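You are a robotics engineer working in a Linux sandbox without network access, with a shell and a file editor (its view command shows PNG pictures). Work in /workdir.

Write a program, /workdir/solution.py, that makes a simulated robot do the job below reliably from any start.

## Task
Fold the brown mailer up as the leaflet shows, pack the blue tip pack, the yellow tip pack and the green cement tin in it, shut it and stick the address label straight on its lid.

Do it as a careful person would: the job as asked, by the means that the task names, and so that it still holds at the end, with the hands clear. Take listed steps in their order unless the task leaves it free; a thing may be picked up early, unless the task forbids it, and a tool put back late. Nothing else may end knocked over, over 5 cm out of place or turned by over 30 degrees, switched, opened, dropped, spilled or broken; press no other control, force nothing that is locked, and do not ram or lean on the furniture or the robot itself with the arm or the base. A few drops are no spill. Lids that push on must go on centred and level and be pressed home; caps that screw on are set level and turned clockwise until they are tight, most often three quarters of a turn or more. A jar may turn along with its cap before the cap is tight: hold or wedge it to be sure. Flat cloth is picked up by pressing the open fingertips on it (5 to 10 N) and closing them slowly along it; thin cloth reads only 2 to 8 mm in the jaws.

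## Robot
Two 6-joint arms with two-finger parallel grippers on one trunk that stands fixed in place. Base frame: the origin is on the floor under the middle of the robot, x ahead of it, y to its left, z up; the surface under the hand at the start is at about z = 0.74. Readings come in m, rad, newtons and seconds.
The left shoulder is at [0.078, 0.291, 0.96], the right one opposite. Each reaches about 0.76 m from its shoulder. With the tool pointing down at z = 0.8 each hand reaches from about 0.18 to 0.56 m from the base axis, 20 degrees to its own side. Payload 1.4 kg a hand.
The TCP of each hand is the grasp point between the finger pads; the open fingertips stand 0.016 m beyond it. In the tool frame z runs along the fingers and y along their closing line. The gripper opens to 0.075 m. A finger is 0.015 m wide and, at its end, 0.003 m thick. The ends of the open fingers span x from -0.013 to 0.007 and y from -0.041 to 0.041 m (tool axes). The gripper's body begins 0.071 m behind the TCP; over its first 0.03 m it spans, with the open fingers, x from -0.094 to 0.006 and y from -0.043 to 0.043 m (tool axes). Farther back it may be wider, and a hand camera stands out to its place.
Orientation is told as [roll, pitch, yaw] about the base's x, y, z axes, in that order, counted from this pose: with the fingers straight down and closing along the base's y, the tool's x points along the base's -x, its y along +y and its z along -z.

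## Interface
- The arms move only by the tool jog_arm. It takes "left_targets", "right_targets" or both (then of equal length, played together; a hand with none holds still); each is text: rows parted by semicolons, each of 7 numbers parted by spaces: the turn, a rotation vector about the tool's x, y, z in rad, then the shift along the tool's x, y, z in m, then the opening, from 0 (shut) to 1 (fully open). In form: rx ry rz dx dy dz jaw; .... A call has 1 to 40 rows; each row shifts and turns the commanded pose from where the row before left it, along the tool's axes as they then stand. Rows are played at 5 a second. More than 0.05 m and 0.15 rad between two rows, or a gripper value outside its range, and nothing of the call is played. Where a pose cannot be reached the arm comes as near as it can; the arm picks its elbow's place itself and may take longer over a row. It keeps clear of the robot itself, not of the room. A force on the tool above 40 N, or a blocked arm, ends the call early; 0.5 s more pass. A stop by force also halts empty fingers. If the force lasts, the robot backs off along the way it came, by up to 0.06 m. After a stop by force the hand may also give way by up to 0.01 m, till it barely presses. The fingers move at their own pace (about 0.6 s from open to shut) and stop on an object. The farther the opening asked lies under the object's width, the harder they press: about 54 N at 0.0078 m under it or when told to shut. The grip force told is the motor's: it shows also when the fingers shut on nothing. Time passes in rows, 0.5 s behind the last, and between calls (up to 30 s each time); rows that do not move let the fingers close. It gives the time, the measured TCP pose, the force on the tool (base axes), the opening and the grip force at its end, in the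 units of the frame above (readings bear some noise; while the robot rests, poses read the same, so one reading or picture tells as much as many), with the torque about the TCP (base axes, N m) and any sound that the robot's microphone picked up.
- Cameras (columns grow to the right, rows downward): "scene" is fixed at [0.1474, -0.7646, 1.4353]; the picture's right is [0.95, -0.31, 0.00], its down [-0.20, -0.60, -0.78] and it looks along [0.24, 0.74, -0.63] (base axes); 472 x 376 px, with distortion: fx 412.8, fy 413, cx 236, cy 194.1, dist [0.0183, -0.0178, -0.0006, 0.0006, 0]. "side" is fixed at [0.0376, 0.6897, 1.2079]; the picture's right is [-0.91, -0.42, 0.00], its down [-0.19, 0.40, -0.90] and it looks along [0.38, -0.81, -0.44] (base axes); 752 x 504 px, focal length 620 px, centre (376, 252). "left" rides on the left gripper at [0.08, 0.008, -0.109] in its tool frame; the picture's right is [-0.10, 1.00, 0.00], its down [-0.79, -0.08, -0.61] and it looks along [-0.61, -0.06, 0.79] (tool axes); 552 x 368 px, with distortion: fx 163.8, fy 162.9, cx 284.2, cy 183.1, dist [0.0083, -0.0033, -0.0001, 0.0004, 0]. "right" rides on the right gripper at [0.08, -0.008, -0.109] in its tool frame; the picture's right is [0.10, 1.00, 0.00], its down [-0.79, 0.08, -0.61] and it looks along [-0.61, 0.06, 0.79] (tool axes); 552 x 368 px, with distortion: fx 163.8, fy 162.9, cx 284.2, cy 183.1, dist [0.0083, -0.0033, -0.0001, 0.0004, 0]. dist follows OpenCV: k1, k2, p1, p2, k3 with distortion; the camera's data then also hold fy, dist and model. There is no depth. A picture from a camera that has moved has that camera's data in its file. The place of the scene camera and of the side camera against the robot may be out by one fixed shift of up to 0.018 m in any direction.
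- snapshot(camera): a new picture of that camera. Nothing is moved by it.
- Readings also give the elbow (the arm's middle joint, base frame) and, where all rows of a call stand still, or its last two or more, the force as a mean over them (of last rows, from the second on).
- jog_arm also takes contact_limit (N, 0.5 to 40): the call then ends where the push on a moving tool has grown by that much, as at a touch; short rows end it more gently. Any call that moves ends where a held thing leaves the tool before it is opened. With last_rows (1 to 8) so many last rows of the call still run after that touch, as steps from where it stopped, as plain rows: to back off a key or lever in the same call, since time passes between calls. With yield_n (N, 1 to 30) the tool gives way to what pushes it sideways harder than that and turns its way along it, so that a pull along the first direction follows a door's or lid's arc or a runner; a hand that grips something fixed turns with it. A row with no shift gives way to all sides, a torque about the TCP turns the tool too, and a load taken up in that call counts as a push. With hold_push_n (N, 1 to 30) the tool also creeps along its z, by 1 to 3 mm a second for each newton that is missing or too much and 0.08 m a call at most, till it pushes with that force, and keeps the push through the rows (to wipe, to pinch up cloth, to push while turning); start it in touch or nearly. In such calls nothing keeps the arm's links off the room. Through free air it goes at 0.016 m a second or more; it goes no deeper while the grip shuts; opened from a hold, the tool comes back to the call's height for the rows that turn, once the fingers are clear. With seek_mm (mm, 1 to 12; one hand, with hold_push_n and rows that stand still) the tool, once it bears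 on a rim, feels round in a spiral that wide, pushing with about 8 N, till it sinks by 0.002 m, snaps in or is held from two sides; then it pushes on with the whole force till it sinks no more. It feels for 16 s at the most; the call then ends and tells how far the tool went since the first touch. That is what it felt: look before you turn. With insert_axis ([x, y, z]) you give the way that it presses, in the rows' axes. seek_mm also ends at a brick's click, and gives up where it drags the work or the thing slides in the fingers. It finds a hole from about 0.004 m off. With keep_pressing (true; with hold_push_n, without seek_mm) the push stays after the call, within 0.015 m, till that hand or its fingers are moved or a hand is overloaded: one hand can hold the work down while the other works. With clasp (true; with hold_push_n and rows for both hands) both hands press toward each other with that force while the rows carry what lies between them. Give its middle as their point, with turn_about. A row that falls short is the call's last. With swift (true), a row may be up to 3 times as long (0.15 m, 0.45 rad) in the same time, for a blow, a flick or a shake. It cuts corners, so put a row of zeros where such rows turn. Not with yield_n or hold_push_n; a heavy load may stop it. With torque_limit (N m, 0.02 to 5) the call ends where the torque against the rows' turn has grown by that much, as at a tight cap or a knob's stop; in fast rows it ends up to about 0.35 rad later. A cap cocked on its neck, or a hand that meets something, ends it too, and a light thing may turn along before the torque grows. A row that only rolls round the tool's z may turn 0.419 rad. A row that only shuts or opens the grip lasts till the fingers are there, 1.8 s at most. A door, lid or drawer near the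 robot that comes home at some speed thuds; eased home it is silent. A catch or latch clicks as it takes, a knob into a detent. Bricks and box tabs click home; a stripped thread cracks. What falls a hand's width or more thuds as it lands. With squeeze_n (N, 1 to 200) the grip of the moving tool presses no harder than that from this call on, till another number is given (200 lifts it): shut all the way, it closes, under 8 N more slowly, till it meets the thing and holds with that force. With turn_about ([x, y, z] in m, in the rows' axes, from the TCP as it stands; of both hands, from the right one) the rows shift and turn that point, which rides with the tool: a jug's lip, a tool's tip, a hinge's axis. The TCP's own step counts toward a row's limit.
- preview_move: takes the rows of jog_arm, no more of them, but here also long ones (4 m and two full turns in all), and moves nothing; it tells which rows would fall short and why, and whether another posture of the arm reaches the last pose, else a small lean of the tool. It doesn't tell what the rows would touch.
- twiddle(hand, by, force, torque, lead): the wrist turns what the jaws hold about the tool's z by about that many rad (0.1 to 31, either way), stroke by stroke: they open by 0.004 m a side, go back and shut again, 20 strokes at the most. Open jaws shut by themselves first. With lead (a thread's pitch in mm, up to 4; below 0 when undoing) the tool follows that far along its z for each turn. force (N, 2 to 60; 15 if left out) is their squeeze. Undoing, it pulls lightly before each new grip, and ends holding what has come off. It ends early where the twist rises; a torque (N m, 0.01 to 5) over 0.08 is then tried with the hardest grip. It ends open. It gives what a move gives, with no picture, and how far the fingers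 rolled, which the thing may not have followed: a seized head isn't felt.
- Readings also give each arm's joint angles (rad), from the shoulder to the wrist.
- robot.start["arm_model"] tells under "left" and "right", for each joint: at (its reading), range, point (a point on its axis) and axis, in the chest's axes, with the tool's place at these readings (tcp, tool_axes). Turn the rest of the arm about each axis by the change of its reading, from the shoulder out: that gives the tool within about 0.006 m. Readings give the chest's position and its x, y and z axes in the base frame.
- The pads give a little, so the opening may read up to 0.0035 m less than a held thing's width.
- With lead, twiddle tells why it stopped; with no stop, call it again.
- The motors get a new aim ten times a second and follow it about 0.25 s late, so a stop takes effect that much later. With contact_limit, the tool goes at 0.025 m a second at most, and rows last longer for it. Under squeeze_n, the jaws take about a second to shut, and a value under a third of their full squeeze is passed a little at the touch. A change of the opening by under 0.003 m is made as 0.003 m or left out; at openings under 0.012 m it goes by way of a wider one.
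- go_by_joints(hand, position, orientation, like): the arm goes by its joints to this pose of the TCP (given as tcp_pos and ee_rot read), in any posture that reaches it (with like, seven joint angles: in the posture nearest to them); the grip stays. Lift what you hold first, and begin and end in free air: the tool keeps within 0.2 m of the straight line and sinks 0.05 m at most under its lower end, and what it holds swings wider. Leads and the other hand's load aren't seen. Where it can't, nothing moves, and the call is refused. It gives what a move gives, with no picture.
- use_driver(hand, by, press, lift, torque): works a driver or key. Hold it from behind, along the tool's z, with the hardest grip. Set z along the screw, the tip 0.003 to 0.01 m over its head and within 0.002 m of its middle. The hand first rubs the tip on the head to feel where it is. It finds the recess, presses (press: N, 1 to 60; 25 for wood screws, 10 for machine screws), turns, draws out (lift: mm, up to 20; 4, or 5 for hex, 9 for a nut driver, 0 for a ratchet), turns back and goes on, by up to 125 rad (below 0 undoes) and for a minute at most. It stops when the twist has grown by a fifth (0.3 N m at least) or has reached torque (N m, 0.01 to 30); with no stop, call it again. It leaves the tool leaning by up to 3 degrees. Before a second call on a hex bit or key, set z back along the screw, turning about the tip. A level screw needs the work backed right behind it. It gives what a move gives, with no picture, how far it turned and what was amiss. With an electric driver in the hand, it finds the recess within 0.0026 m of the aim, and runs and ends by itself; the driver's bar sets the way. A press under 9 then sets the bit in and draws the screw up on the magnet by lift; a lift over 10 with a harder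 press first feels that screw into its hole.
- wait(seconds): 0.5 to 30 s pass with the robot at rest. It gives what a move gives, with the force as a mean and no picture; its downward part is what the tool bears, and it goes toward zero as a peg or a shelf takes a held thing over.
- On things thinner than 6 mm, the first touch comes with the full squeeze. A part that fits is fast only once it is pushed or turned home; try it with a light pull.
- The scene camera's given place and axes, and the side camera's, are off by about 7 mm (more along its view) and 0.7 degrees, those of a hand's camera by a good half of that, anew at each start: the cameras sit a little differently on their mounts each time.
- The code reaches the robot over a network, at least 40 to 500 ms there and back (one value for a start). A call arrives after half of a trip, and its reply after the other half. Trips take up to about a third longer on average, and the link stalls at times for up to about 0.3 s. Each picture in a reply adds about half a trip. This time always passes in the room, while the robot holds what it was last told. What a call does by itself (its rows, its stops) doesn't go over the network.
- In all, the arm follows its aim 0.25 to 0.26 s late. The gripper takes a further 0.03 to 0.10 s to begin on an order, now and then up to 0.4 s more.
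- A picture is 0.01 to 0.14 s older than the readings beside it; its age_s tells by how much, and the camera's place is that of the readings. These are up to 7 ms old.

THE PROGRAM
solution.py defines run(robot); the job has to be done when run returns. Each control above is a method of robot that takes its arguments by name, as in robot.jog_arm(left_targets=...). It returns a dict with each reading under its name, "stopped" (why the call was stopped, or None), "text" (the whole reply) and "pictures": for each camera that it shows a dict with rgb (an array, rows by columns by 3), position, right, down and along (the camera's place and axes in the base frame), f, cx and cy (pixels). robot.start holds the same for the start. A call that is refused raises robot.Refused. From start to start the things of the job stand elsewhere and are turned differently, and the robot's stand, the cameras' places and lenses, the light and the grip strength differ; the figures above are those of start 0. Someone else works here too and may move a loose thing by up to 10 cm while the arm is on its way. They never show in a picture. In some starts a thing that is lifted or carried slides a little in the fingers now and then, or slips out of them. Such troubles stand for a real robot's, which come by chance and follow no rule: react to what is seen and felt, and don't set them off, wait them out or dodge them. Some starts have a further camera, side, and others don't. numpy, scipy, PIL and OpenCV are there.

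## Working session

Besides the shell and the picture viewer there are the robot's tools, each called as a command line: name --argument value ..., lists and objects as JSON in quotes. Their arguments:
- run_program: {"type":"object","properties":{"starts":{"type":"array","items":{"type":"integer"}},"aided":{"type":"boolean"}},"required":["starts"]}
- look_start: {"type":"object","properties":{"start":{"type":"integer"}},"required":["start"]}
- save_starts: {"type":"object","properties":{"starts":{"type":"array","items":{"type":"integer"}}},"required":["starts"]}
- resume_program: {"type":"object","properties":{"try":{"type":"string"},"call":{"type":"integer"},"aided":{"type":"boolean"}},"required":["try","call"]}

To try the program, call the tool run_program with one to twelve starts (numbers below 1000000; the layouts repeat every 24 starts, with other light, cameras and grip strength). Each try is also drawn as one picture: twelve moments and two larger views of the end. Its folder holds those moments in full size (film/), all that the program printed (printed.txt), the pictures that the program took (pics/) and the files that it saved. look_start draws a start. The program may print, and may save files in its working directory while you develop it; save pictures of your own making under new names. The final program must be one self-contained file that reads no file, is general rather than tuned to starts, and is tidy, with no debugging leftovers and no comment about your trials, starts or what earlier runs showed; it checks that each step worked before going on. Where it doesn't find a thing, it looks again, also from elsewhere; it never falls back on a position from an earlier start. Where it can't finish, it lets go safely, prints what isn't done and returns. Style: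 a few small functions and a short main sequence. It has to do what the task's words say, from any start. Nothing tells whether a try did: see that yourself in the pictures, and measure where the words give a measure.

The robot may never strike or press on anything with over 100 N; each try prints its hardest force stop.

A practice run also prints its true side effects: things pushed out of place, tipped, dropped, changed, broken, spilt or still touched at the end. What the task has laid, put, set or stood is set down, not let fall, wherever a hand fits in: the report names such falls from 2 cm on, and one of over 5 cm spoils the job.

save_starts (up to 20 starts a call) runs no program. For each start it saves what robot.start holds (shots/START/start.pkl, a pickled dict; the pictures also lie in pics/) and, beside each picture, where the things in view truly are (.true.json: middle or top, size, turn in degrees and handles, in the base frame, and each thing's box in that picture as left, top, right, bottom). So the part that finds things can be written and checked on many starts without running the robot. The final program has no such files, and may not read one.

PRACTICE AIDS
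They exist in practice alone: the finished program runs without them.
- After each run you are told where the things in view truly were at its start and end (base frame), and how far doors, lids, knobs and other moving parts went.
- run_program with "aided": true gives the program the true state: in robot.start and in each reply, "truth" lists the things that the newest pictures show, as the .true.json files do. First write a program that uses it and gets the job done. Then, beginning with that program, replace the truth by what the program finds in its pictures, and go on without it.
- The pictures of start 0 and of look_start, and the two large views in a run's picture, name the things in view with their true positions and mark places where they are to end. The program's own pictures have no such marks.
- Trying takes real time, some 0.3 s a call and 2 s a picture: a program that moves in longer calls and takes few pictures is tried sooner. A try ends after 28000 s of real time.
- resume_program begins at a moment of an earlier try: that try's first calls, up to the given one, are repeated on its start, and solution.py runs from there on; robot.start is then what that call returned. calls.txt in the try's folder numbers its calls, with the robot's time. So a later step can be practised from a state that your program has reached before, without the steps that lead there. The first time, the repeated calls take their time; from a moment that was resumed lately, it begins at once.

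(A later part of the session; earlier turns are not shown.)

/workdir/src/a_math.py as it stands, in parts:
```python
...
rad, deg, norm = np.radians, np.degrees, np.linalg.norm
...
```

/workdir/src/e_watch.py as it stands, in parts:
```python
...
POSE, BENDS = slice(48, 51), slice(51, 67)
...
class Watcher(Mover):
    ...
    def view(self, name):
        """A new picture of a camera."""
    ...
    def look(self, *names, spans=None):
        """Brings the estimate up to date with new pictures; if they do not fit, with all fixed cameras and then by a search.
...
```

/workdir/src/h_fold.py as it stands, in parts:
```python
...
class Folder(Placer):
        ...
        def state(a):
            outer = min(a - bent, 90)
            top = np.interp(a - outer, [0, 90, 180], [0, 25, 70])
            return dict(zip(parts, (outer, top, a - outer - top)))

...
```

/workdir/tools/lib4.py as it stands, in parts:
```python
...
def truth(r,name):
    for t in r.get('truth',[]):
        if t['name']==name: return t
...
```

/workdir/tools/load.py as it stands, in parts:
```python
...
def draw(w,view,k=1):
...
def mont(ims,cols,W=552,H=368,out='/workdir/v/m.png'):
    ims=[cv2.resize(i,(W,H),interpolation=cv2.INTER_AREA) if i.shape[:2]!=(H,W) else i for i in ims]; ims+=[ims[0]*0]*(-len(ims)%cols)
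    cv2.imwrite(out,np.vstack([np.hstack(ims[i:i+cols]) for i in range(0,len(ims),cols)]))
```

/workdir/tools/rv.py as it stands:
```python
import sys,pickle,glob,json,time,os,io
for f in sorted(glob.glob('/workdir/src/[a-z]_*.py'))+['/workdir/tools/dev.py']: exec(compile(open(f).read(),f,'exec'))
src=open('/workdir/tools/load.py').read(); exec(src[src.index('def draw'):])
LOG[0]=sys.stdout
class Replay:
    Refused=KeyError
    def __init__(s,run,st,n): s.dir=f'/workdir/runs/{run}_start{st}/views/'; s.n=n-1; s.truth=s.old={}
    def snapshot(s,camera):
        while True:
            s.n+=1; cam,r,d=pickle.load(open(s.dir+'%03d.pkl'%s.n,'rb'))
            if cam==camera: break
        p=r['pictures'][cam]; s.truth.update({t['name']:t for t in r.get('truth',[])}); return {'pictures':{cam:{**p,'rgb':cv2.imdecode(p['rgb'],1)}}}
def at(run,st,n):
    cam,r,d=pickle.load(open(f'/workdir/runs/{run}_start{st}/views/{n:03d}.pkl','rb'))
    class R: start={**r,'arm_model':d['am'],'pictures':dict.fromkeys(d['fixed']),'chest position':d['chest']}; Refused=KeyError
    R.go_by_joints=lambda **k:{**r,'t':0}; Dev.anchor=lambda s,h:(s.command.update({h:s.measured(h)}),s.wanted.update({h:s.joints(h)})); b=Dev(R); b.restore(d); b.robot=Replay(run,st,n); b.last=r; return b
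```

```bash
cd /workdir && cat src/e_move.py
```

```text
# ---------------------------------------------------------------- moving

NONE = np.zeros(3)
DOWN = np.diag([-1., 1, -1])
HEEL, TOE, PALM = TIP + .006 * U, TIP - .006 * U, np.array([.006, 0, -.057])
LENS, FOCUS = np.array([.08, 0, -.109]), np.array([.01, 0, .1])
OFF_STAND = np.array([.187, 0, .869])    # No command may put a hand's camera both behind and below this.
OTHER = {'left': 'right', 'right': 'left'}
FINGERS = np.flatnonzero(HAND[:, 2] > -.045)
TIPS = np.flatnonzero(HAND[:, 2] > -.01)
Option = namedtuple('Option', 'index grade cost true told margins')


class Failed(Exception):
    """A step did not work out."""


class Aim:
    """Where a point of a hand is to be in the mailer's frame, and the force it is to exert there.
    With finger -1 or 1, the point rides on that finger."""

    def __init__(self, p, R, jaw=0., force=NONE, point=TIP, finger=0):
        self.p, self.R, self.jaw, self.force = np.array(p, float), R, jaw, np.array(force, float)
        self.point, self.finger = point, finger

    @property
    def spot(self):
        return self.point + V * self.finger * self.jaw / 2

    @property
    def tcp(self):
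        return self.p - self.R @ self.spot

    def but(self, **changes):
        return Aim(**{**vars(self), **changes})

    def by(self, shift, **changes):
        return self.but(p=self.p + shift, **changes)

    def on(self, point, finger=0):
        """The same pose, told by another point of the hand."""
        same = self.but(point=point, finger=finger)
        return same.by(self.tcp - same.tcp)

    def moved(self, R, t):
        return self.but(p=R @ self.p + t, R=R @ self.R, force=R @ self.force)

    def turned(self, point, axis, degrees):
        R = turn(axis, degrees)
        return self.moved(R, point - R @ point)

    def toward(self, end, step, push):
        """Aims on the straight way to another one, at most a step and a change of force apart."""
        start = self.on(end.point, end.finger)
        spin = log(start.R.T @ end.R)
        n = int(max(norm(end.p - start.p) / step, norm(spin) / .1, norm(end.force - start.force) / push,
                    abs(end.jaw - start.jaw) / .02) - 1e-6) + 1
        return [Aim(start.p + (end.p - start.p) * k, start.R @ exp(spin * k), start.jaw + (end.jaw - start.jaw) * k,
                    start.force + (end.force - start.force) * k, end.point, end.finger) for k in np.arange(1, n + 1) / n]


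def stepped(start, way):
    """The poses from a start along a way, each within one row of the one before."""
    poses = [start]
    for p, R, jaw in way:
        p0, R0, _ = poses[-1]
        spin = log(R0.T @ R)
        n = int(max(norm(p - p0) / .048, norm(spin) / .145)) + 1
        poses += [(p0 + (p - p0) * k, R0 @ exp(spin * k), jaw) for k in np.arange(1, n + 1) / n]
    return poses


def row(before, after):
    (p0, R0, _), (p, R, jaw) = before, after
    return ' '.join(f'{x:.6f}' for x in (*log(R0.T @ R), *(p - p0) @ R0, min(jaw / OPEN, 1)))


def graded(margins, ample):
    """A score for margins: the worst one counts most, and none counts beyond what is ample."""
    share = np.minimum(margins / ample, 1)
    return share.min(-1) + .1 * share.mean(-1)


class Mover:
    """Drives the soft arms. It needs arms, pose (the mailer's frame), angles and blocks."""
    AMPLE = np.array([.2, .01, .01, .01, .02])

    def __init__(self, robot):
        self.robot, self.last, self.clicks = robot, robot.start, 0
        self.command, self.goal, self.wanted, self.loads = {}, {}, {}, {}

    def joints(self, hand):
        return np.array(self.last[hand + '_joint angles'])[JOINTS]

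    def measured(self, hand):
        """The tool's pose as it is read, and the opening last asked for."""
        R = Rotation.from_euler('xyz', self.last[hand + '_ee_rot']).as_matrix() @ DOWN
        return np.array(self.last[hand + '_tcp_pos']), R, self.goal[hand].jaw if hand in self.goal else OPEN

    def anchor(self, hand):
        """Tells a hand to be where it is. Rows are relative, and after a stop it is not known just where they start from."""
        with suppress(self.robot.Refused):
            self.robot.go_by_joints(hand=hand, position=self.last[hand + '_tcp_pos'], orientation=self.last[hand + '_ee_rot'],
                                    like=self.last[hand + '_joint angles'])
        self.command[hand], self.wanted[hand] = self.measured(hand), self.joints(hand)

    def resume(self, *hands):
        """Takes the aims up from where the hands are."""
        for hand in hands:
            self.anchor(hand)
            self.goal[hand] = Aim(*self.arms[hand].true(self.joints(hand))[:2], self.command[hand][2], point=NONE)

    def astray(self, hand):
        """Whether a free hand is not where it is told to be."""
        return abs(self.joints(hand) - self.arms[hand].joints(*self.command[hand][:2])).max() > .025

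    def aim(self, hand):
        """The hand's last aim."""
        R, t = self.pose
        return self.goal[hand].moved(R.T, -R.T @ t)

    def felt(self, hand):
        """The last aim as it came true: where the hand has got to and what force it exerts."""
        arm, goal, q = self.arms[hand], self.goal[hand], self.joints(hand)
        give = arm.effort(np.tile(q, (3, 1)), np.eye(3), goal.spot).T / (GAIN * FRICTION)[:, None]
        force = goal.force + np.linalg.lstsq(give, (self.wanted[hand] - q) / FRICTION, rcond=None)[0]
        tcp, R = arm.true(q, arm.effort(q, force, goal.spot))[:2]
        return goal.but(p=tcp + R @ goal.spot, R=R, force=force).moved(self.pose[0].T, -self.pose[0].T @ self.pose[1])

    def solve(self, hand, aims):
        """Readings and joint torques for aims."""
        R, t = self.pose
        tcp, axes_, force, spot = (np.array([getattr(a, k) for a in aims]) for k in ('tcp', 'R', 'force', 'spot'))
        q, effort = self.arms[hand].readings(tcp @ R.T + t, R @ axes_, force @ R.T, spot)
        return q, effort * bearable(effort)[:, None]

    def holding(self, hand):
        return self.goal[hand].force[2] < -12

    def width(self, hand):
        return self.last[hand + '_width']

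    def move(self, step=.02, push=6, squeeze=None, brace=False, **ways):
        """Takes one hand or both along straight lines through their aims.
        With brace, the hand that holds the mailer down pushes back as hard as the other one pushes."""
        paths, plans = {}, {}
        for hand, way in ways.items():
            paths[hand] = aims = [self.aim(hand)]
            for end in way if isinstance(way, list) else [way]:
                aims += aims[-1].toward(end, step, push)
            if brace and self.holding(OTHER[hand]):
                hold = self.aim(OTHER[hand])
                paths[OTHER[hand]] = [hold.but(force=[*-.8 * a.force[:2], hold.force[2]]) for a in aims]
        for hand, aims in paths.items():
            q, effort = self.solve(hand, aims)
            if self.arms[hand].slack(q[1:]).min() < -.3:
                raise Failed(f'the {hand} hand cannot reach')
            rub, commands = np.zeros(6), []
            for change, command in zip(np.diff(q, axis=0), (q + effort / GAIN)[1:]):
                rub = np.where(abs(change) > 5e-4 if hand in ways else False, np.sign(change) * FRICTION, rub)
                commands.append(command + rub)
            plans[hand] = commands, [a.jaw for a in aims[1:]], q[-1], aims[-1]
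        self.play(plans, **{'squeeze_n': squeeze} if squeeze else {})

    def play(self, plans, **limits):
        """Sends joint commands as poses of the tool."""
        ways = {}
        for hand, (commands, jaws, self.wanted[hand], end) in plans.items():
            arm, self.goal[hand] = self.arms[hand], end.moved(*self.pose)
            commands = np.clip(commands, np.maximum(arm.low + .02, [-9, -9, CRANK + .24, -9, -9, -9]), arm.high - .02)
            ways[hand] = list(zip(*arm.chain(commands)[:2], jaws))
        while ways:
            ways = self.send(ways, limits)

    def send(self, ways, limits):
        """Makes one call, and gives what is left of the ways. Card that slides out of the jaws only interrupts them."""
        ways = {hand: stepped(self.command[hand], way) for hand, way in ways.items()}
        count = max(map(len, ways.values()))
        ways = {hand: (way + way[-1:] * count)[:count] for hand, way in ways.items()}
        self.last = self.robot.jog_arm(**{hand + '_targets': ';'.join(map(row, way, way[1:41])) for hand, way in ways.items()}, **limits)
        self.clicks += self.last['text'].count('click')
        trouble = self.last['stopped'] or ('out of reach' if 'out of reach' in self.last['text'] else '')
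        slipped = re.search(r'row (\d+).*left the tool', trouble)
        if slipped and not self.loads:
            told, wanted = self.command, dict(self.wanted)
            self.command = {hand: self.measured(hand) for hand in HANDS}
            for hand in set(HANDS) - set(ways):
                self.send({hand: [told[hand]]}, limits)
            for hand in ways:
                self.anchor(hand)
            self.wanted = wanted
            return {hand: way[int(slipped[1]):] for hand, way in ways.items()}
        if trouble:
            self.resume(*HANDS)
            raise Failed(f'a move was cut short: {trouble}')
        self.command.update({hand: way[:41][-1] for hand, way in ways.items()})
        return {hand: way[41:] for hand, way in ways.items() if count > 41}

    def follow(self, hand, at, marks, limit=10, steer=.5):
        """Tracks the aims at(mark) of a fold, and learns on the way how hard the card resists."""
        ahead = lambda m: unit(at(m + .5).p - at(m - .5).p)
        along, across = 0, NONE
        for before, mark in zip(marks, marks[1:]):
            self.move(**{hand: [at(m).but(force=at(m).force + along * ahead(m) + across) for m in ((before + mark) / 2, mark)]},
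                      brace=True)
            extra = self.felt(hand).force - at(mark).force
            self.trace('step', hand, mark)
            if norm(extra) > limit:
                raise Failed('the card is jammed')
            along = extra @ ahead(mark)
            across = steer * (extra - along * ahead(mark))

    # ---- finding room for the hands

    def margins(self, hand, q, jaws, states, touch=()):
        """For readings [..., step, joint]: the margins to joint ends, table, stand, card and other things."""
        R, t = self.pose
        centres, radii = self.arms[hand].balls(q, jaws)
        local, n = (centres - t) @ R, len(HAND)
        working = np.r_[FINGERS, n + len(LINKS):len(radii)]
        card = np.full(q.shape[:-1], 1.)
        for k, state in enumerate(states):
            step = k if len(states) > 1 else slice(None)
            for name, gaps in card_gaps(local[..., step, :, :], radii, {**self.angles, **state}).items():
                card[..., step] = np.minimum(card[..., step], np.delete(gaps, working if name in touch else [], -1).min(-1))
        things = np.min([(block.gaps(centres) - radii).min(-1) for name, block in self.blocks().items() if name not in touch], 0)
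        return np.stack([self.arms[hand].slack(q), np.delete(centres[..., 2] - radii, TIPS, -1).min(-1) - TABLE,
                         (np.maximum(centres[..., :n, 0] - .17, centres[..., :n, 2] - .85) - radii[:n]).min(-1),
                         card, things], -1)

    def rank(self, hand, options, states, touch=(), keep=12, least=0):
        """The best of some options, each a cost and a list of aims: score, aims, true and commanded spheres."""
        arm, (costs, ways) = self.arms[hand], zip(*options)
        q, effort = (x.reshape(len(ways), -1, 6) for x in self.solve(hand, [a for way in ways for a in way]))
        able = np.flatnonzero(np.minimum(arm.slack(q), arm.slack(q + effort / GAIN) + .1).min(1) > least)
        if not len(able):
            raise Failed(f'the {hand} hand cannot reach')
        jaws = np.array([[a.jaw for a in way] for way in ways])
        steps = np.arange(max(len(states), q.shape[1])) % q.shape[1]
        margins = self.margins(hand, q[able][:, steps], jaws[able][:, steps], states, touch).min(1)
        tcp, R = arm.chain((q + effort / GAIN)[able])[:2]
        margins[:, 2] = np.minimum(margins[:, 2], (tcp + R @ LENS - OFF_STAND)[..., ::2].max(2).min(1) + .005)
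        grades, costs = graded(margins, self.AMPLE), np.array(costs)[able]
        return [Option(k, grades[i], costs[i], arm.balls(q[k], jaws[k]), arm.balls((q + effort / GAIN)[k], OPEN), margins[i])
                for i in np.argsort(costs - grades)[:keep] for k in [able[i]]]

    def pair(self, first, second):
        """The indices of the two ranked options, one for each hand, that go best together."""
        def score(a, b, gap=1.):
            return min(a.grade, b.grade, 1.1 * (gap - .015) / .025) + .1 * (a.grade + b.grade) - a.cost - b.cost
        best = -np.inf, None, None
        for a, b in sorted(product(first, second), key=lambda both: -score(*both))[:8000]:
            if score(a, b) <= best[0]:
                break
            gap = gap_between(a.told, b.told).min()
            if score(a, b, gap) > best[0]:
                best = max(best, (score(a, b, min(gap, gap_between(a.true, b.true).min())), a, b), key=lambda found: found[0])
        a, b = best[1:]
        self.trace('pair', a, b)
        return a.index, b.index

    def travel(self, hand, aim):
        """Takes a hand through free air to an aim, and sees that it gets there."""
        for _ in range(2):
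            if self.astray(hand):
                self.trace('astray', hand)
                self.resume(hand)
            self.route(hand, aim)
            if not self.astray(hand):
                break

    def route(self, hand, aim):
        """Goes to an aim by the joints and around what is in the way. The hand leans if it cannot reach."""
        arm, other, (R, t) = self.arms[hand], OTHER[hand], self.pose
        across = np.cross(aim.p + (t - arm.foot) @ R, Z)
        aims = [aim.turned(aim.p, across, lean).but(force=NONE) for lean in range(0, 25, 3)]
        ends = self.solve(hand, aims)[0]
        choice = np.minimum(arm.slack(ends), -.02).argmax()
        start, end, aim = self.wanted[hand], ends[choice], aims[choice]
        if arm.slack(end) < -.2:
            raise Failed(f'the {hand} hand cannot reach')
        blocked = [self.arms[other].balls(q, OPEN) for q in (self.joints(other), self.arms[other].joints(*self.command[other][:2]))]
        random, share = np.random.default_rng(0), np.linspace(0, 1, 7)[:, None]
        for count, spread in (1, 0), (40, .3), (150, .6):
            vias = start + (end - start) * np.array([[.3], [.7]]) + spread * np.array([.6, .7, .7, 1, 1, 1]) * (
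                random.normal(size=(count, 1, 6)) + .4 * random.normal(size=(count, 2, 6)))
            nodes = np.concatenate([np.tile(start, (count, 1, 1)), vias, np.tile(end, (count, 1, 1))], 1)
            q = (nodes[:, :-1, None] + np.diff(nodes, axis=1)[:, :, None] * share).reshape(count, -1, 6)
            balls = arm.balls(q, OPEN)
            gap = np.minimum(*(gap_between(balls, b) for b in blocked)) - .01
            low = (balls[0][..., 2] - balls[1]).min(-1) - TABLE
            margins = np.dstack([self.margins(hand, q, aim.jaw, [{}]), gap, low])
            ample = np.array([.1, .03, .02, .03, .04, .03, .035])
            tips = balls[0][..., :1, :]
            need = np.minimum(*(margins[0, k] + .1 * norm(tips - tips[0, k], axis=-1) for k in (0, -1)))
            need = np.minimum(need, ample * [0, 1, 1, 1, 1, 1, 1])
            lack = np.maximum((need - margins) / np.maximum(need, ample / 3), .1).max(1)
            best = (lack.max(1) + .03 * abs(np.diff(nodes, axis=1)).max(2).sum(1)).argmin()
            if lack[best].max() < .2:
                break
        self.trace('travel', hand, count, lack[best], margins[best])
        commands = [q for a, b in zip(nodes[best], nodes[best, 1:]) for q in np.linspace(a, b, int(abs(b - a).max() / .11) + 2)[1:]]
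        jaws = np.where(np.arange(len(commands)) < len(commands) // 3, self.goal[hand].jaw, aim.jaw)
        self.play({hand: (commands, jaws, end, aim)})
```

```bash
cd /workdir && cat src/f_hand.py; sed -n 1,108p src/e_watch.py
```

```text
# ---------------------------------------------------------------- handling

SURVEY = [(.38, .12, .91, 15, -25, 0), (.43, .16, .87, 35, -35, 30), (.49, .06, .88, 18, 0, 40), (.36, -.04, .87, 10, 0, 90),
          (.33, .07, .88, 0, 0, -30), (.4, .03, .87, 8, 0, -90), (.47, -.06, .87, 30, 10, -40), (.36, .05, .87, 38, 30, -20)]
LOOKOUTS = [(.36, .3, .95, 35, 0, 0), (.25, .25, .95, 0, 0, 60), (.45, .2, .97, 50, 20, 0)]
Load = namedtuple('Load', 'grip low high')


def pointing(out, tilt, roll):
    """Tool axes with the fingers tilted from straight down toward a level direction; unrolled, the camera is behind them."""
    return axes(out * np.sin(rad(tilt)) - Z * np.cos(rad(tilt)), -out) @ turn(Z, roll)


class Handler(Watcher):
    """Moves that all steps share."""
    keeper = None

    def hover(self, hand, x, y, z, tilt, swing=0, roll=0, jaw=OPEN):
        """Travels to a place given for the left hand, or to its mirror image for the right one."""
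        (R, t), arm = self.pose, self.arms[hand]
        place = np.array([x, y * arm.side, z])
        out = turn(Z, swing * arm.side) @ unit((place - arm.foot) * [1, 1, 0])
        self.travel(hand, Aim(place, pointing(out, tilt, roll * arm.side), jaw).moved(R.T, -R.T @ t))

    def leave(self, hand):
        """Takes a pressing hand off its work."""
        if self.goal[hand].force.any():
            slack = self.aim(hand).but(force=NONE)
            self.move(**{hand: [slack, slack.by(Z * .01), slack.by(unit(Z - slack.R[:, 2]) * .05)]})

    def park(self, *hands):
        """Puts hands up on their own sides."""
        for hand in hands:
            self.leave(hand)
            if norm(self.goal[hand].tcp - [.3, .3 * self.arms[hand].side, .97]) > .03:
                self.hover(hand, .3, .3, .97, 17, jaw=self.goal[hand].jaw)

    def approach(self, hand, aim, look=True):
        """Travels to an aim, once the other hand has made room for it, and sees that the mailer is still there."""
        other = OTHER[hand]
        there = self.arms[hand].balls(self.solve(hand, [aim])[0][0], aim.jaw)
        busy = self.goal[other].force.any() or self.goal[other].jaw == 0
        if not busy and gap_between(there, self.arms[other].balls(self.joints(other), OPEN)) < .04:
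            self.park(other)
        self.leave(hand)
        self.travel(hand, aim)
        if look and self.look(hand) > .018:
            raise Failed('the mailer has moved')

    def touch_down(self, hand, aim, push=6, look=True):
        """Comes down gently on an aim, and presses."""
        self.approach(hand, aim.by(Z * .045), look)
        self.move(**{hand: [aim.by(Z * h, force=NONE) for h in (.008, .004, .001, -.001)] + [aim.but(force=aim.force * Z)]}, push=push)

    def grasped(self, hand, low=.0008, high=.005):
        self.trace('pinch', hand)
        if not low < self.width(hand) < high:
            raise Failed(f'the {hand} hand missed its grip')

    def pinch(self, hand, aim, way=None, high=.005):
        """Comes in along the fingers, or from another way, and shuts them on card."""
        aim = aim.on(TIP).but(force=NONE, jaw=.03)
        self.approach(hand, aim.by(-aim.R[:, 2] * .055 if way is None else way))
        self.move(**{hand: [aim, aim.but(jaw=0)]}, step=.012, squeeze=200)
        self.grasped(hand, high=high)
        if norm(self.felt(hand).p - aim.p) > .016:
            raise Failed(f'the {hand} hand has run into the card')

    def let_go(self, hand, jaw=.03, back=.055, up=0.):
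        aim = self.felt(hand).on(TIP).but(force=NONE)
        self.move(**{hand: [aim, aim.but(jaw=jaw), aim.by(Z * up - aim.R[:, 2] * back, jaw=jaw)]})

    def steady(self, hand):
        """Sees that a hand that holds the mailer has not slipped off it."""
        self.trace('steady', hand)
        if self.felt(hand).p[2] < self.aim(hand).p[2] - .01:
            raise Failed(f'the {hand} hand has slipped off')

    def carries(self, hand):
        """Whether a hand still has the thing that it took."""
        if hand in self.loads and not self.loads[hand].low < self.width(hand) < self.loads[hand].high:
            self.unload(hand)
        return hand in self.loads

    def unload(self, hand):
        del self.loads[hand]
        self.arms[hand].load = np.zeros((0, 4))

    def back_off(self):
        """Frees the hands from whatever they touch but do not carry, and parks them. One that keeps the mailer in shape stays."""
        hands = [hand for hand in HANDS if hand != self.keeper]
        for hand in sorted(hands, key=self.holding):
            with suppress(Failed):
                if self.carries(hand):
                    self.move(**{hand: self.felt(hand).by(Z * .04, force=NONE)})
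                elif self.felt(hand).tcp[2] < .21 or self.width(hand) < .016:
                    self.let_go(hand, np.clip(self.width(hand) + .01, .025, OPEN))
        for hand in sorted(hands, key=lambda hand: -self.felt(hand).tcp[2]):
            with suppress(Failed):
                self.park(hand)

    def put_back(self):
        """Sets what the hands still carry down where they took it."""
        self.keeper = None
        for hand in filter(self.carries, HANDS):
            grip = self.loads[hand].grip.moved(self.pose[0].T, -self.pose[0].T @ self.pose[1])
            with suppress(Failed):
                self.approach(hand, grip.by(Z * .05), look=False)
                self.move(**{hand: grip}, step=.008)
                self.unload(hand)
        self.back_off()

    def stands(self, hand, spots, brace=NONE, height=CARD):
        """Ways for a hand to press the mailer down with both fingertips, each as hard as the soft arm may."""
        arm, (R, t) = self.arms[hand], self.pose
        costs, aims = [], []
        for (cost, spot), tilt, swing, flip in product(spots, (12, 28, 42), range(-120, 121, 30), (0, 180)):
            out = turn(Z, swing) @ unit(((t - arm.foot) @ R + [*spot, 0]) * [1, 1, 0])
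            costs.append(cost)
            aims.append(Aim([*spot, height], pointing(out, tilt, flip), .03, brace - 25 * Z, TOE if flip else HEEL))
        q = self.solve(hand, aims)[0]
        forces = np.maximum((25 - 1.5 * self.attempt) * np.minimum(*(bearable(arm.effort(q, R @ f - 25 * Z)) for f in (NONE, 1.3 * brace))), 13)
        slacks = arm.slack(self.solve(hand, [aim.by(Z * .05) for aim in aims])[0])
        return [(cost + (25 - f) / 40, [aim.but(force=brace - f * Z)])
                for cost, aim, f, slack in zip(costs, aims, forces, slacks) if slack > -.05]

    def team(self, hand, options, states, touch, spots, brace=NONE):
        """Picks one of the options for a hand's work, and has the other hand hold the mailer down for it."""
        other = OTHER[hand]
        work = self.rank(hand, options, states, touch, keep=40)
        stands = self.stands(other, spots, brace)
        held = self.aim(other).but(force=brace + self.aim(other).force * Z)
        if self.holding(other):
            stands += [(cost - .25, [held]) for cost, spot in spots if norm(held.p[:2] - spot) < .015]
        choice, stand = self.pair(work, self.rank(other, stands, states, keep=400))
        if stands[stand][1][0] is not held:
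            self.leave(hand)
            self.touch_down(other, stands[stand][1][0])
        return choice

    def pick(self, hand, options, states, touch, later=None):
        """Picks one of the options for a hand's work next to the other hand, which may go to a later aim meanwhile."""
        beside = [self.aim(OTHER[hand])] + [later or self.aim(OTHER[hand])] * (len(options[0][1]) - 1)
        other = self.rank(OTHER[hand], [(0, beside)], [{}], least=-np.inf)[0]._replace(grade=1.1)
        return self.pair(self.rank(hand, options, states, touch, keep=40), [other])[0]

    def watch(self, hand, point, normal):
        """Brings a hand's camera near to a face, as squarely as the hand can get at it."""
        arm, (R, t) = self.arms[hand], self.pose
        out, options = unit((point + (t - arm.foot) @ R) * [1, 1, 0]), []
        for tilt, swing, roll in product((5, 15, 25, 35, 45), (-30, 0, 30), range(-120, 121, 30)):
            aim = Aim(point, pointing(turn(Z, swing) @ out, tilt, roll), OPEN, point=FOCUS)
            options.append((1 + unit(aim.R @ (FOCUS - LENS)) @ normal, [aim]))
        self.approach(hand, options[self.pick(hand, options, [{}], [])][1][0], look=False)

    def check(self, name, expected, least, **spans):
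        """Looks whether a crease that has just been bent has stayed so."""
        self.angles[name] = expected
        self.look(*HANDS, 'scene', spans={**spans, name: (0, expected + 20)})
        if self.angles[name] < least:
            raise Failed(f'the {name} has not stayed up')

    def persist(self, step, *creases, tries=4):
        """Runs a step. If it fails, the hands back off, look at the creases in question and try again."""
        for self.attempt in range(tries):
            try:
                return step()
            except Failed as trouble:
                if self.attempt == tries - 1:
                    raise
                print(f'Trying again, as {trouble}.')
            self.back_off()
            for _ in range(2):
                with suppress(Failed):
                    self.look(*HANDS, *self.fixed, spans={name: (0, 90 if name == 'lid' else 110) for name in creases if name not in self.locked})

    def calibrate(self):
        """Finds the flat blank, and learns the errors of arms and cameras from pictures of it."""
        self.forget()
        views = [self.view(name) for name in (*HANDS, *self.fixed)]
        self.search(views, range(-180, 180, 30))
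        self.state[POSE][2] = (self.state[POSE][2] + 270) % 360 - 270
        self.unsettle(.02, 4)
        for hand in HANDS:
            self.park(OTHER[hand])
            for place in SURVEY:
                self.hover(hand, *place)
                views.append(self.view(hand))
            self.sight_fingers([view for view in views if view.name == hand])
        self.park('right')
        met = self.refine(views, (2, 1.5, 1, .5, .25, .1, 0, 0))
        self.trace('look', views, met)
        if met < .8:
            raise Failed('the flat mailer is not to be made out')

    def locate(self, name):
        """Finds a thing with all cameras, if need be from other places."""
        hand = 'right' if name == LABEL else 'left'
        for place in LOOKOUTS:
            with suppress(Failed):
                return self.find(name, [self.view(camera) for camera in (hand, *self.fixed)])
            self.hover(hand, *place)
        self.find(name, [self.view(hand)])

    def sight(self, hand, name, closely=True):
        """Looks at a thing from near by, and sees that it is still where it was."""
        before, view = self.things[name], self.view(hand)
        self.find(name, [view, self.view('scene')], view if closely else None)
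        if norm(self.things[name].centre - before.centre) > .02:
            raise Failed(f'the {name} has moved')

    def place_of(self, name):
        """A thing's middle and turn in the mailer's frame."""
        (R, t), thing = self.pose, self.things[name]
        return (thing.centre - t) @ R, thing.yaw - self.state[POSE][2]


# ---------------------------------------------------------------- keeping track

SLOTS = {'left': slice(0, 18), 'right': slice(18, 36), 'scene': slice(36, 42), 'side': slice(42, 48)}
POSE, BENDS = slice(48, 51), slice(51, 67)
ARM_DOUBT = np.r_[rad([.35, .35, .4, 2.5, 1.3, 1.2]), .01, .003, .003, rad([.1, .3, .1]), [.004] * 3, rad([.3] * 3)]
ARM_BIAS = np.eye(18)[10] * rad(-.85)
CAMERA_DOUBT = np.r_[[.015] * 3, rad([.8] * 3)]


def placed(x, y, yaw):
    return turn(Z, yaw), np.array([x, y, TABLE])


def separation(a, b):
    return norm((a - b) * [1, 1, rad(.17)], axis=-1)


class Watcher(Mover):
    """Keeps one estimate, with its covariance, of the errors of arms and cameras and of the mailer's place and creases."""

    def __init__(self, robot):
        super().__init__(robot)
        self.state, self.casts, self.things, self.locked, self.depth = np.zeros(BENDS.stop), {}, {}, {}, .69
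        self.arms = {hand: Arm(robot.start['arm_model'][hand], np.array(robot.start['chest position']), self.state[SLOTS[hand]])
                     for hand in HANDS}
        self.fixed = [name for name in ('scene', 'side') if name in robot.start['pictures']]
        self.forget()
        self.resume(*HANDS)

    def forget(self):
        """Sets the estimate back to a flat blank somewhere in front of the robot."""
        self.angles = dict.fromkeys(CREASES, 0.)
        self.state[:] = np.r_[ARM_BIAS, ARM_BIAS, np.zeros(12), .4, 0, -90, np.zeros(len(CREASES))]
        self.cov = np.diag(np.r_[ARM_DOUBT, ARM_DOUBT, CAMERA_DOUBT, CAMERA_DOUBT, .02, .02, 4, np.ones(len(CREASES))] ** 2)

    @property
    def pose(self):
        return placed(*self.state[POSE])

    def blocks(self):
        """What the hands must keep off: the things found, and all that stands behind the work and beyond the feeder."""
        if LABEL not in self.things:
            return {'unknown': Block(np.array([.6, 0, TABLE]), 0, (.9, 2, .17))}
        label = self.things[LABEL]
        return {**self.things, 'feeder': feeder_under(label), 'leaflet': Block(np.array([self.depth + .2, -.4, TABLE]), 0, (.4, 1.3, .7)),
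                'tools': Block(np.array([.6, label.centre[1] - .55, TABLE]), 0, (.9, .8, .18))}

    def view(self, name):
        """A new picture of a camera."""
        picture, rider = self.robot.snapshot(camera=name)['pictures'][name], ()
        if name in HANDS:
            force, spot = self.pose[0] @ self.felt(name).force, self.goal[name].spot
            rider = self.arms[name], self.joints(name), self.arms[name].effort(self.joints(name), force, spot) * self.goal[name].force.any()
        view = View(name, picture, self.casts.setdefault(name, colour_cast(picture['rgb'])), self.state[SLOTS[name]], *rider)
        view.mask(*map(np.concatenate, zip(*(self.arms[h].balls(self.joints(h), self.width(h)) for h in HANDS))))
        return view

    def rows(self, view, solid):
        """The rim points of a view, and how they move across the rim with the state and with the camera's jitter."""
        panels, points, out = view.rim(solid)
        pixels, normals, pulls = view.across(points, out)
        by_state, by_jitter = np.zeros((len(points), len(self.state))), -np.c_[pulls, np.cross(points - view.position, pulls)]
        by_state[:, SLOTS[view.name]] = by_jitter @ view.errors
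        by_state[:, POSE] = np.c_[pulls[:, :2], rad(np.cross(points - self.pose[1], pulls)[:, 2])]
        by_state[:, BENDS] = solid.leverage(panels, points, pulls)
        return pixels, normals, norm(pulls, axis=1), by_state, by_jitter

    def refine(self, views, reaches=(2, 1, .5, .2, 0)):
        """Draws the estimate to the card's edges in the pictures. Gives the share of the edges that it has met."""
        self.state[BENDS] = [self.angles[name] for name in CREASES]
        prior, n = self.state.copy(), len(self.state)
        information = block_diag(np.linalg.inv(self.cov), *(np.diag(view.wobble ** -2) for view in views))
        for view in views:
            view.errors = view.sensitivity()
        for reach in reaches:
            solid, parts = Solid(self.pose, self.angles), []
            for k, view in enumerate(views):
                pixels, normals, zoom, by_state, by_jitter = self.rows(view, solid)
                if len(pixels):
                    noise = np.hypot(.35, .0005 * zoom)
                    window = np.clip(reach * np.sqrt(dot(by_state @ self.cov, by_state)), 1.5 + 2 * noise, 30)
                    parts.append((np.c_[by_state, np.kron(np.eye(len(views))[k], by_jitter)], view.card_edges(pixels, normals, window),
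                                  np.minimum(zoom / 1000, 1) / 3 / np.maximum(noise, window / 8) ** 2, np.maximum(noise, window / 4), noise))
            if not parts:
                return 0
            J, gaps, weights, scales, noise = map(np.concatenate, zip(*parts))
            met = np.isfinite(gaps)
            step, known, left = robust_fit(J[met], gaps[met], weights[met], scales[met], information,
                                           np.r_[prior - self.state, -np.ravel([view.jitter for view in views])])
            self.state += step[:n]
            self.angles.update(zip(CREASES, self.state[BENDS]))
            for view, change in zip(views, step[n:].reshape(-1, 6)):
                view.jitter += change
                view.locate()
        self.cov = np.linalg.inv(known)[:n, :n]
        self.trace('count', len(gaps))
        return (abs(left) < 2.5 * noise[met]).sum() / max(len(gaps), 30)

    def unsettle(self, shift, spin, **bends):
        """Forgets the creases' old doubts, and allows for a slide of the mailer."""
        self.cov[BENDS], self.cov[:, BENDS] = 0, 0
        self.angles.update(self.locked)
        bends.update(dict.fromkeys(self.locked, .3))
        self.cov[BENDS, BENDS] = np.diag([bends.get(name, np.clip(abs(self.angles[name]) / 4, .7, 2.5)) ** 2 for name in CREASES])
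        self.cov[POSE, POSE] += np.diag([shift, shift, spin]) ** 2
```

```bash
cd /workdir && sed -n '/def draw/,$p' tools/load.py | head -40; cat > /tmp/a.py <<'E'
exec(open('/workdir/tools/rv.py').read())
for n in 271,338:
    b=at('162',180,n); print(b.state[POSE], b.last['right_tcp_pos'])
    v=b.view('right'); print([ (t['centre'],t['yaw']) for t in b.robot.truth.values() if t['name']=='brown mailer'])
    import inspect
    im0=draw(b,v) if False else None
E
python3 /tmp/a.py; sed -n 100,186p src/d_see.py
```

```text
def draw(w,view,k=1):
    im=cv2.resize(np.clip(view.rgb,0,255).astype('u1')[...,::-1],None,fx=k,fy=k); hid=cv2.resize(np.isnan(view.open).astype('u1'),None,fx=k,fy=k)>0; im[hid,0]=im[hid,0]//2+60
    solid=Solid(w.pose,w.angles); _,P,out=view.rim(solid)
    allp=apply(solid.turns[RIM_PANEL],RIM_POINT)+solid.shifts[RIM_PANEL]
    put=lambda p,c:[cv2.circle(im,tuple(np.round((q+.5)*k-.5).astype(int)),k//2,c,-1) for q in p if abs(q).max()<3000]
    put(view.project(allp),(255,255,0))
    if len(P):
        px,n,pl=view.across(P,out); d=view.card_edges(px,n,np.full(len(P),2.5)); put(px[np.isfinite(d)],(0,255,0)); put(px[~np.isfinite(d)],(0,0,255))
    return im
def mont(ims,cols,W=552,H=368,out='/workdir/v/m.png'):
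    ims=[cv2.resize(i,(W,H),interpolation=cv2.INTER_AREA) if i.shape[:2]!=(H,W) else i for i in ims]; ims+=[ims[0]*0]*(-len(ims)%cols)
    cv2.imwrite(out,np.vstack([np.hstack(ims[i:i+cols]) for i in range(0,len(ims),cols)]))
[  0.4   -0.09 -88.27] [0.5044, -0.2361, 0.8023]
[([0.415, -0.093, 0.741], -88.0)]
[  0.4   -0.09 -89.14] [0.4972, -0.2297, 0.8199]
[([0.413, -0.091, 0.741], -89.0)]
        position, R = self.given
        if self.arm:
            (read, T0), (tcp, T) = self.arm.chain(self.q)[:2], self.arm.true(self.q, self.effort)[:2]
            position, R = tcp + T @ ((position - read) @ T0 + self.error[12:15]), T @ exp(self.error[15:]) @ T0.T @ R
        else:
            position, R = position + self.error[:3], exp(self.error[3:]) @ R
        self.position, self.R = position + self.jitter[:3], exp(self.jitter[3:]) @ R

    def sensitivity(self):
        """The camera's shift and turn for a change in each of its errors."""
        columns, position, R = [], self.position, self.R
        for change in np.eye(len(self.error)) * 1e-5:
            self.error += change
            self.locate()
            self.error -= change
            columns.append(np.r_[self.position - position, log(self.R @ R.T)] / 1e-5)
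        self.locate()
        return np.array(columns).T

    def project(self, points):
        """Pixels of points; those behind the camera land far outside the picture."""
        seen = (points - self.position) @ self.R
        x, y = (seen[..., k] / np.maximum(seen[..., 2], 1e-4) for k in (0, 1))
        (k1, k2, p1, p2, k3), r = self.dist, np.minimum(x * x + y * y, 5 if self.arm else 1)
        gain = 1 + r * (k1 + r * (k2 + r * k3))
        bent = np.stack([x * gain + 2 * p1 * x * y + p2 * (r + 2 * x * x), y * gain + p1 * (r + 2 * y * y) + 2 * p2 * x * y], -1)
        return np.where(seen[..., 2:] > .02, bent * self.lens.diagonal()[:2] + self.lens[:2, 2], -1e4)

    def mask(self, centres, radii):
        """Marks what the robot's spheres and its stand hide, and sorts a grid of rays into card and not card."""
        step = round(self.grey.shape[1] / 140)
        pixels = np.stack(np.meshgrid(*(np.arange(0, n, step) for n in self.grey.shape[::-1])), -1)
        rays = unit(np.c_[cv2.undistortPoints(pixels.reshape(-1, 1, 2).astype(float), self.lens, self.dist)[:, 0],
                          np.ones(pixels.size // 2)])
        seen = (centres - self.position) @ self.R
        far = norm(seen, axis=1)
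        cone = np.sqrt(np.maximum(1 - ((radii + .003) / far) ** 2, 0)) + (far < radii + .02)
        ahead, _, sink = self.R @ rays.T * [[1], [1], [-1]]
        stand = (sink > 0) & ((.162 - self.position[0]) * sink > (self.position[2] - .84) * ahead) & bool(self.arm)
        hidden = ((rays @ unit(seen).T > cone).any(1) | stand).reshape(pixels.shape[:2]).astype(np.float32)
        self.free = np.where(cv2.warpAffine(hidden, np.eye(2, 3) * step, self.grey.shape[::-1]) > .3, np.nan, 1).astype(np.float32)
        self.open = np.where((self.grey < 42) & (self.brown < .09), np.nan, self.free).astype(np.float32)
        votes = np.nan_to_num(np.clip((self.brown - .075) / .02, -1, 1) * self.open)[::step, ::step].ravel()
        self.rays, self.votes = rays[votes != 0], votes[votes != 0]

    def overlap(self, solid):
        """How much more card than background the picture shows where the mailer should be."""
        return self.votes[solid.depths(self.position, self.rays @ self.R.T) < np.inf].sum()

    def rim(self, solid):
        """The mailer's edges that stand against the background: panels, points, and the outward way across the ray."""
        R = solid.turns[RIM_PANEL]
        points, normals, faces = apply(R, RIM_POINT) + solid.shifts[RIM_PANEL], apply(R, RIM_NORMAL), R[..., 2]
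        rays = points - self.position
        out = unit(np.cross(np.cross(faces, normals), rays))
        out *= np.sign(dot(out, normals))[:, None]
        outmost = faces * (np.sign(dot(out, faces)) * CARD / 2)[:, None]
        points = points + outmost * np.where(RIM_CUT & (dot(normals, rays) < 0), -.45, 1)[:, None]
        reach = 4 * norm(rays, axis=1)[:, None] / self.f
        keep = np.isfinite(sample(self.open, self.project(points + out * [-reach, reach]))).all(0) & (abs(dot(out, normals)) > .12)
        for gap, face in (.0005, -1), (.0005, 1), (.003, 0), (reach, 0):
            keep &= solid.depths(self.position, rays + outmost + out * gap, face) == np.inf
        return RIM_PANEL[keep], points[keep], out[keep]

    def across(self, points, out):
        """Pixels of edge points, the edge's outward normals in the picture, and pixels per metre along them."""
        pixels = self.project(points)
        moved = np.stack([self.project(points + 1e-5 * way) - pixels for way in np.eye(3)], 1) / 1e-5
        along = np.einsum('ni,nij->nj', np.cross(out, points - self.position), moved)
        normals = unit(along[:, ::-1] * [1, -1])
        pulls = apply(moved, normals)
        sign = np.sign(dot(pulls, out))[:, None]
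        return pixels, normals * sign, pulls * sign

    def card_edges(self, pixels, normals, reach):
        """For each normal, the nearest offset within reach at which brown turns to grey; nan where there is none."""
        offsets = np.arange(-int(reach.max()) - 4, int(reach.max()) + 4.6, .5)
        brown, red, free = np.moveaxis(sample(np.dstack([self.brown, self.red, self.open]),
                                              pixels[:, None] + normals[:, None] * offsets[:, None]), -1, 0)
        i = np.arange(8, len(offsets) - 9)
        inside, outside = (brown[:, i - 8] + brown[:, i - 6]) / 2, (brown[:, i + 8] + brown[:, i + 6]) / 2
        middle = (red[:, i - 6] + red[:, i + 6]) / 2
        before, after = red[:, i] - middle, red[:, i + 1] - middle
        found = offsets[i] + .5 * before / np.maximum(before - after, 1e-6) + .225
        good = (before > 0) & (after <= 0) & (inside > .1) & (inside < .3) & (outside < inside - .07) & (outside < .09)
        good &= (free[:, i + 8] * free[:, i - 6] == 1) & (abs(found) < reach[:, None])
        return np.where(good.any(1), found[np.arange(len(found)), np.where(good, abs(found), 99).argmin(1)], np.nan)
```

```bash
cd /workdir && cat > /tmp/a.py <<'E'
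exec(open('/workdir/tools/rv.py').read())
ims=[]
for n in 271,338:
    b=at('162',180,n); v=b.view('right'); ims.append(draw(b,v,2))
    b=at('162',180,n); p0=b.state.copy(); b.look('right'); print('shift',(b.state-p0)[POSE]*[1e3,1e3,1], 'arm',deg((b.state-p0)[18:24]))
    b.robot=Replay('162',180,n); v=b.view('right'); ims.append(draw(b,v,2))
mont(ims,2,828,552)
E
python3 /tmp/a.py
```

```text
  look 271 r q0.89 n111 [409 -88] -88.4 err[11 0] -0.2 lbe92(91)
shift [ 9.91  1.5  -0.11] arm [-0.    0.01 -0.02 -0.02  0.01 -0.  ]
  look 338 r q0.93 n137 [406 -85] -89.0 err[10 2] 0.2 rbe40(46)
shift [9.19 2.87 0.18] arm [-0.01  0.01 -0.01  0.    0.01 -0.01]
```

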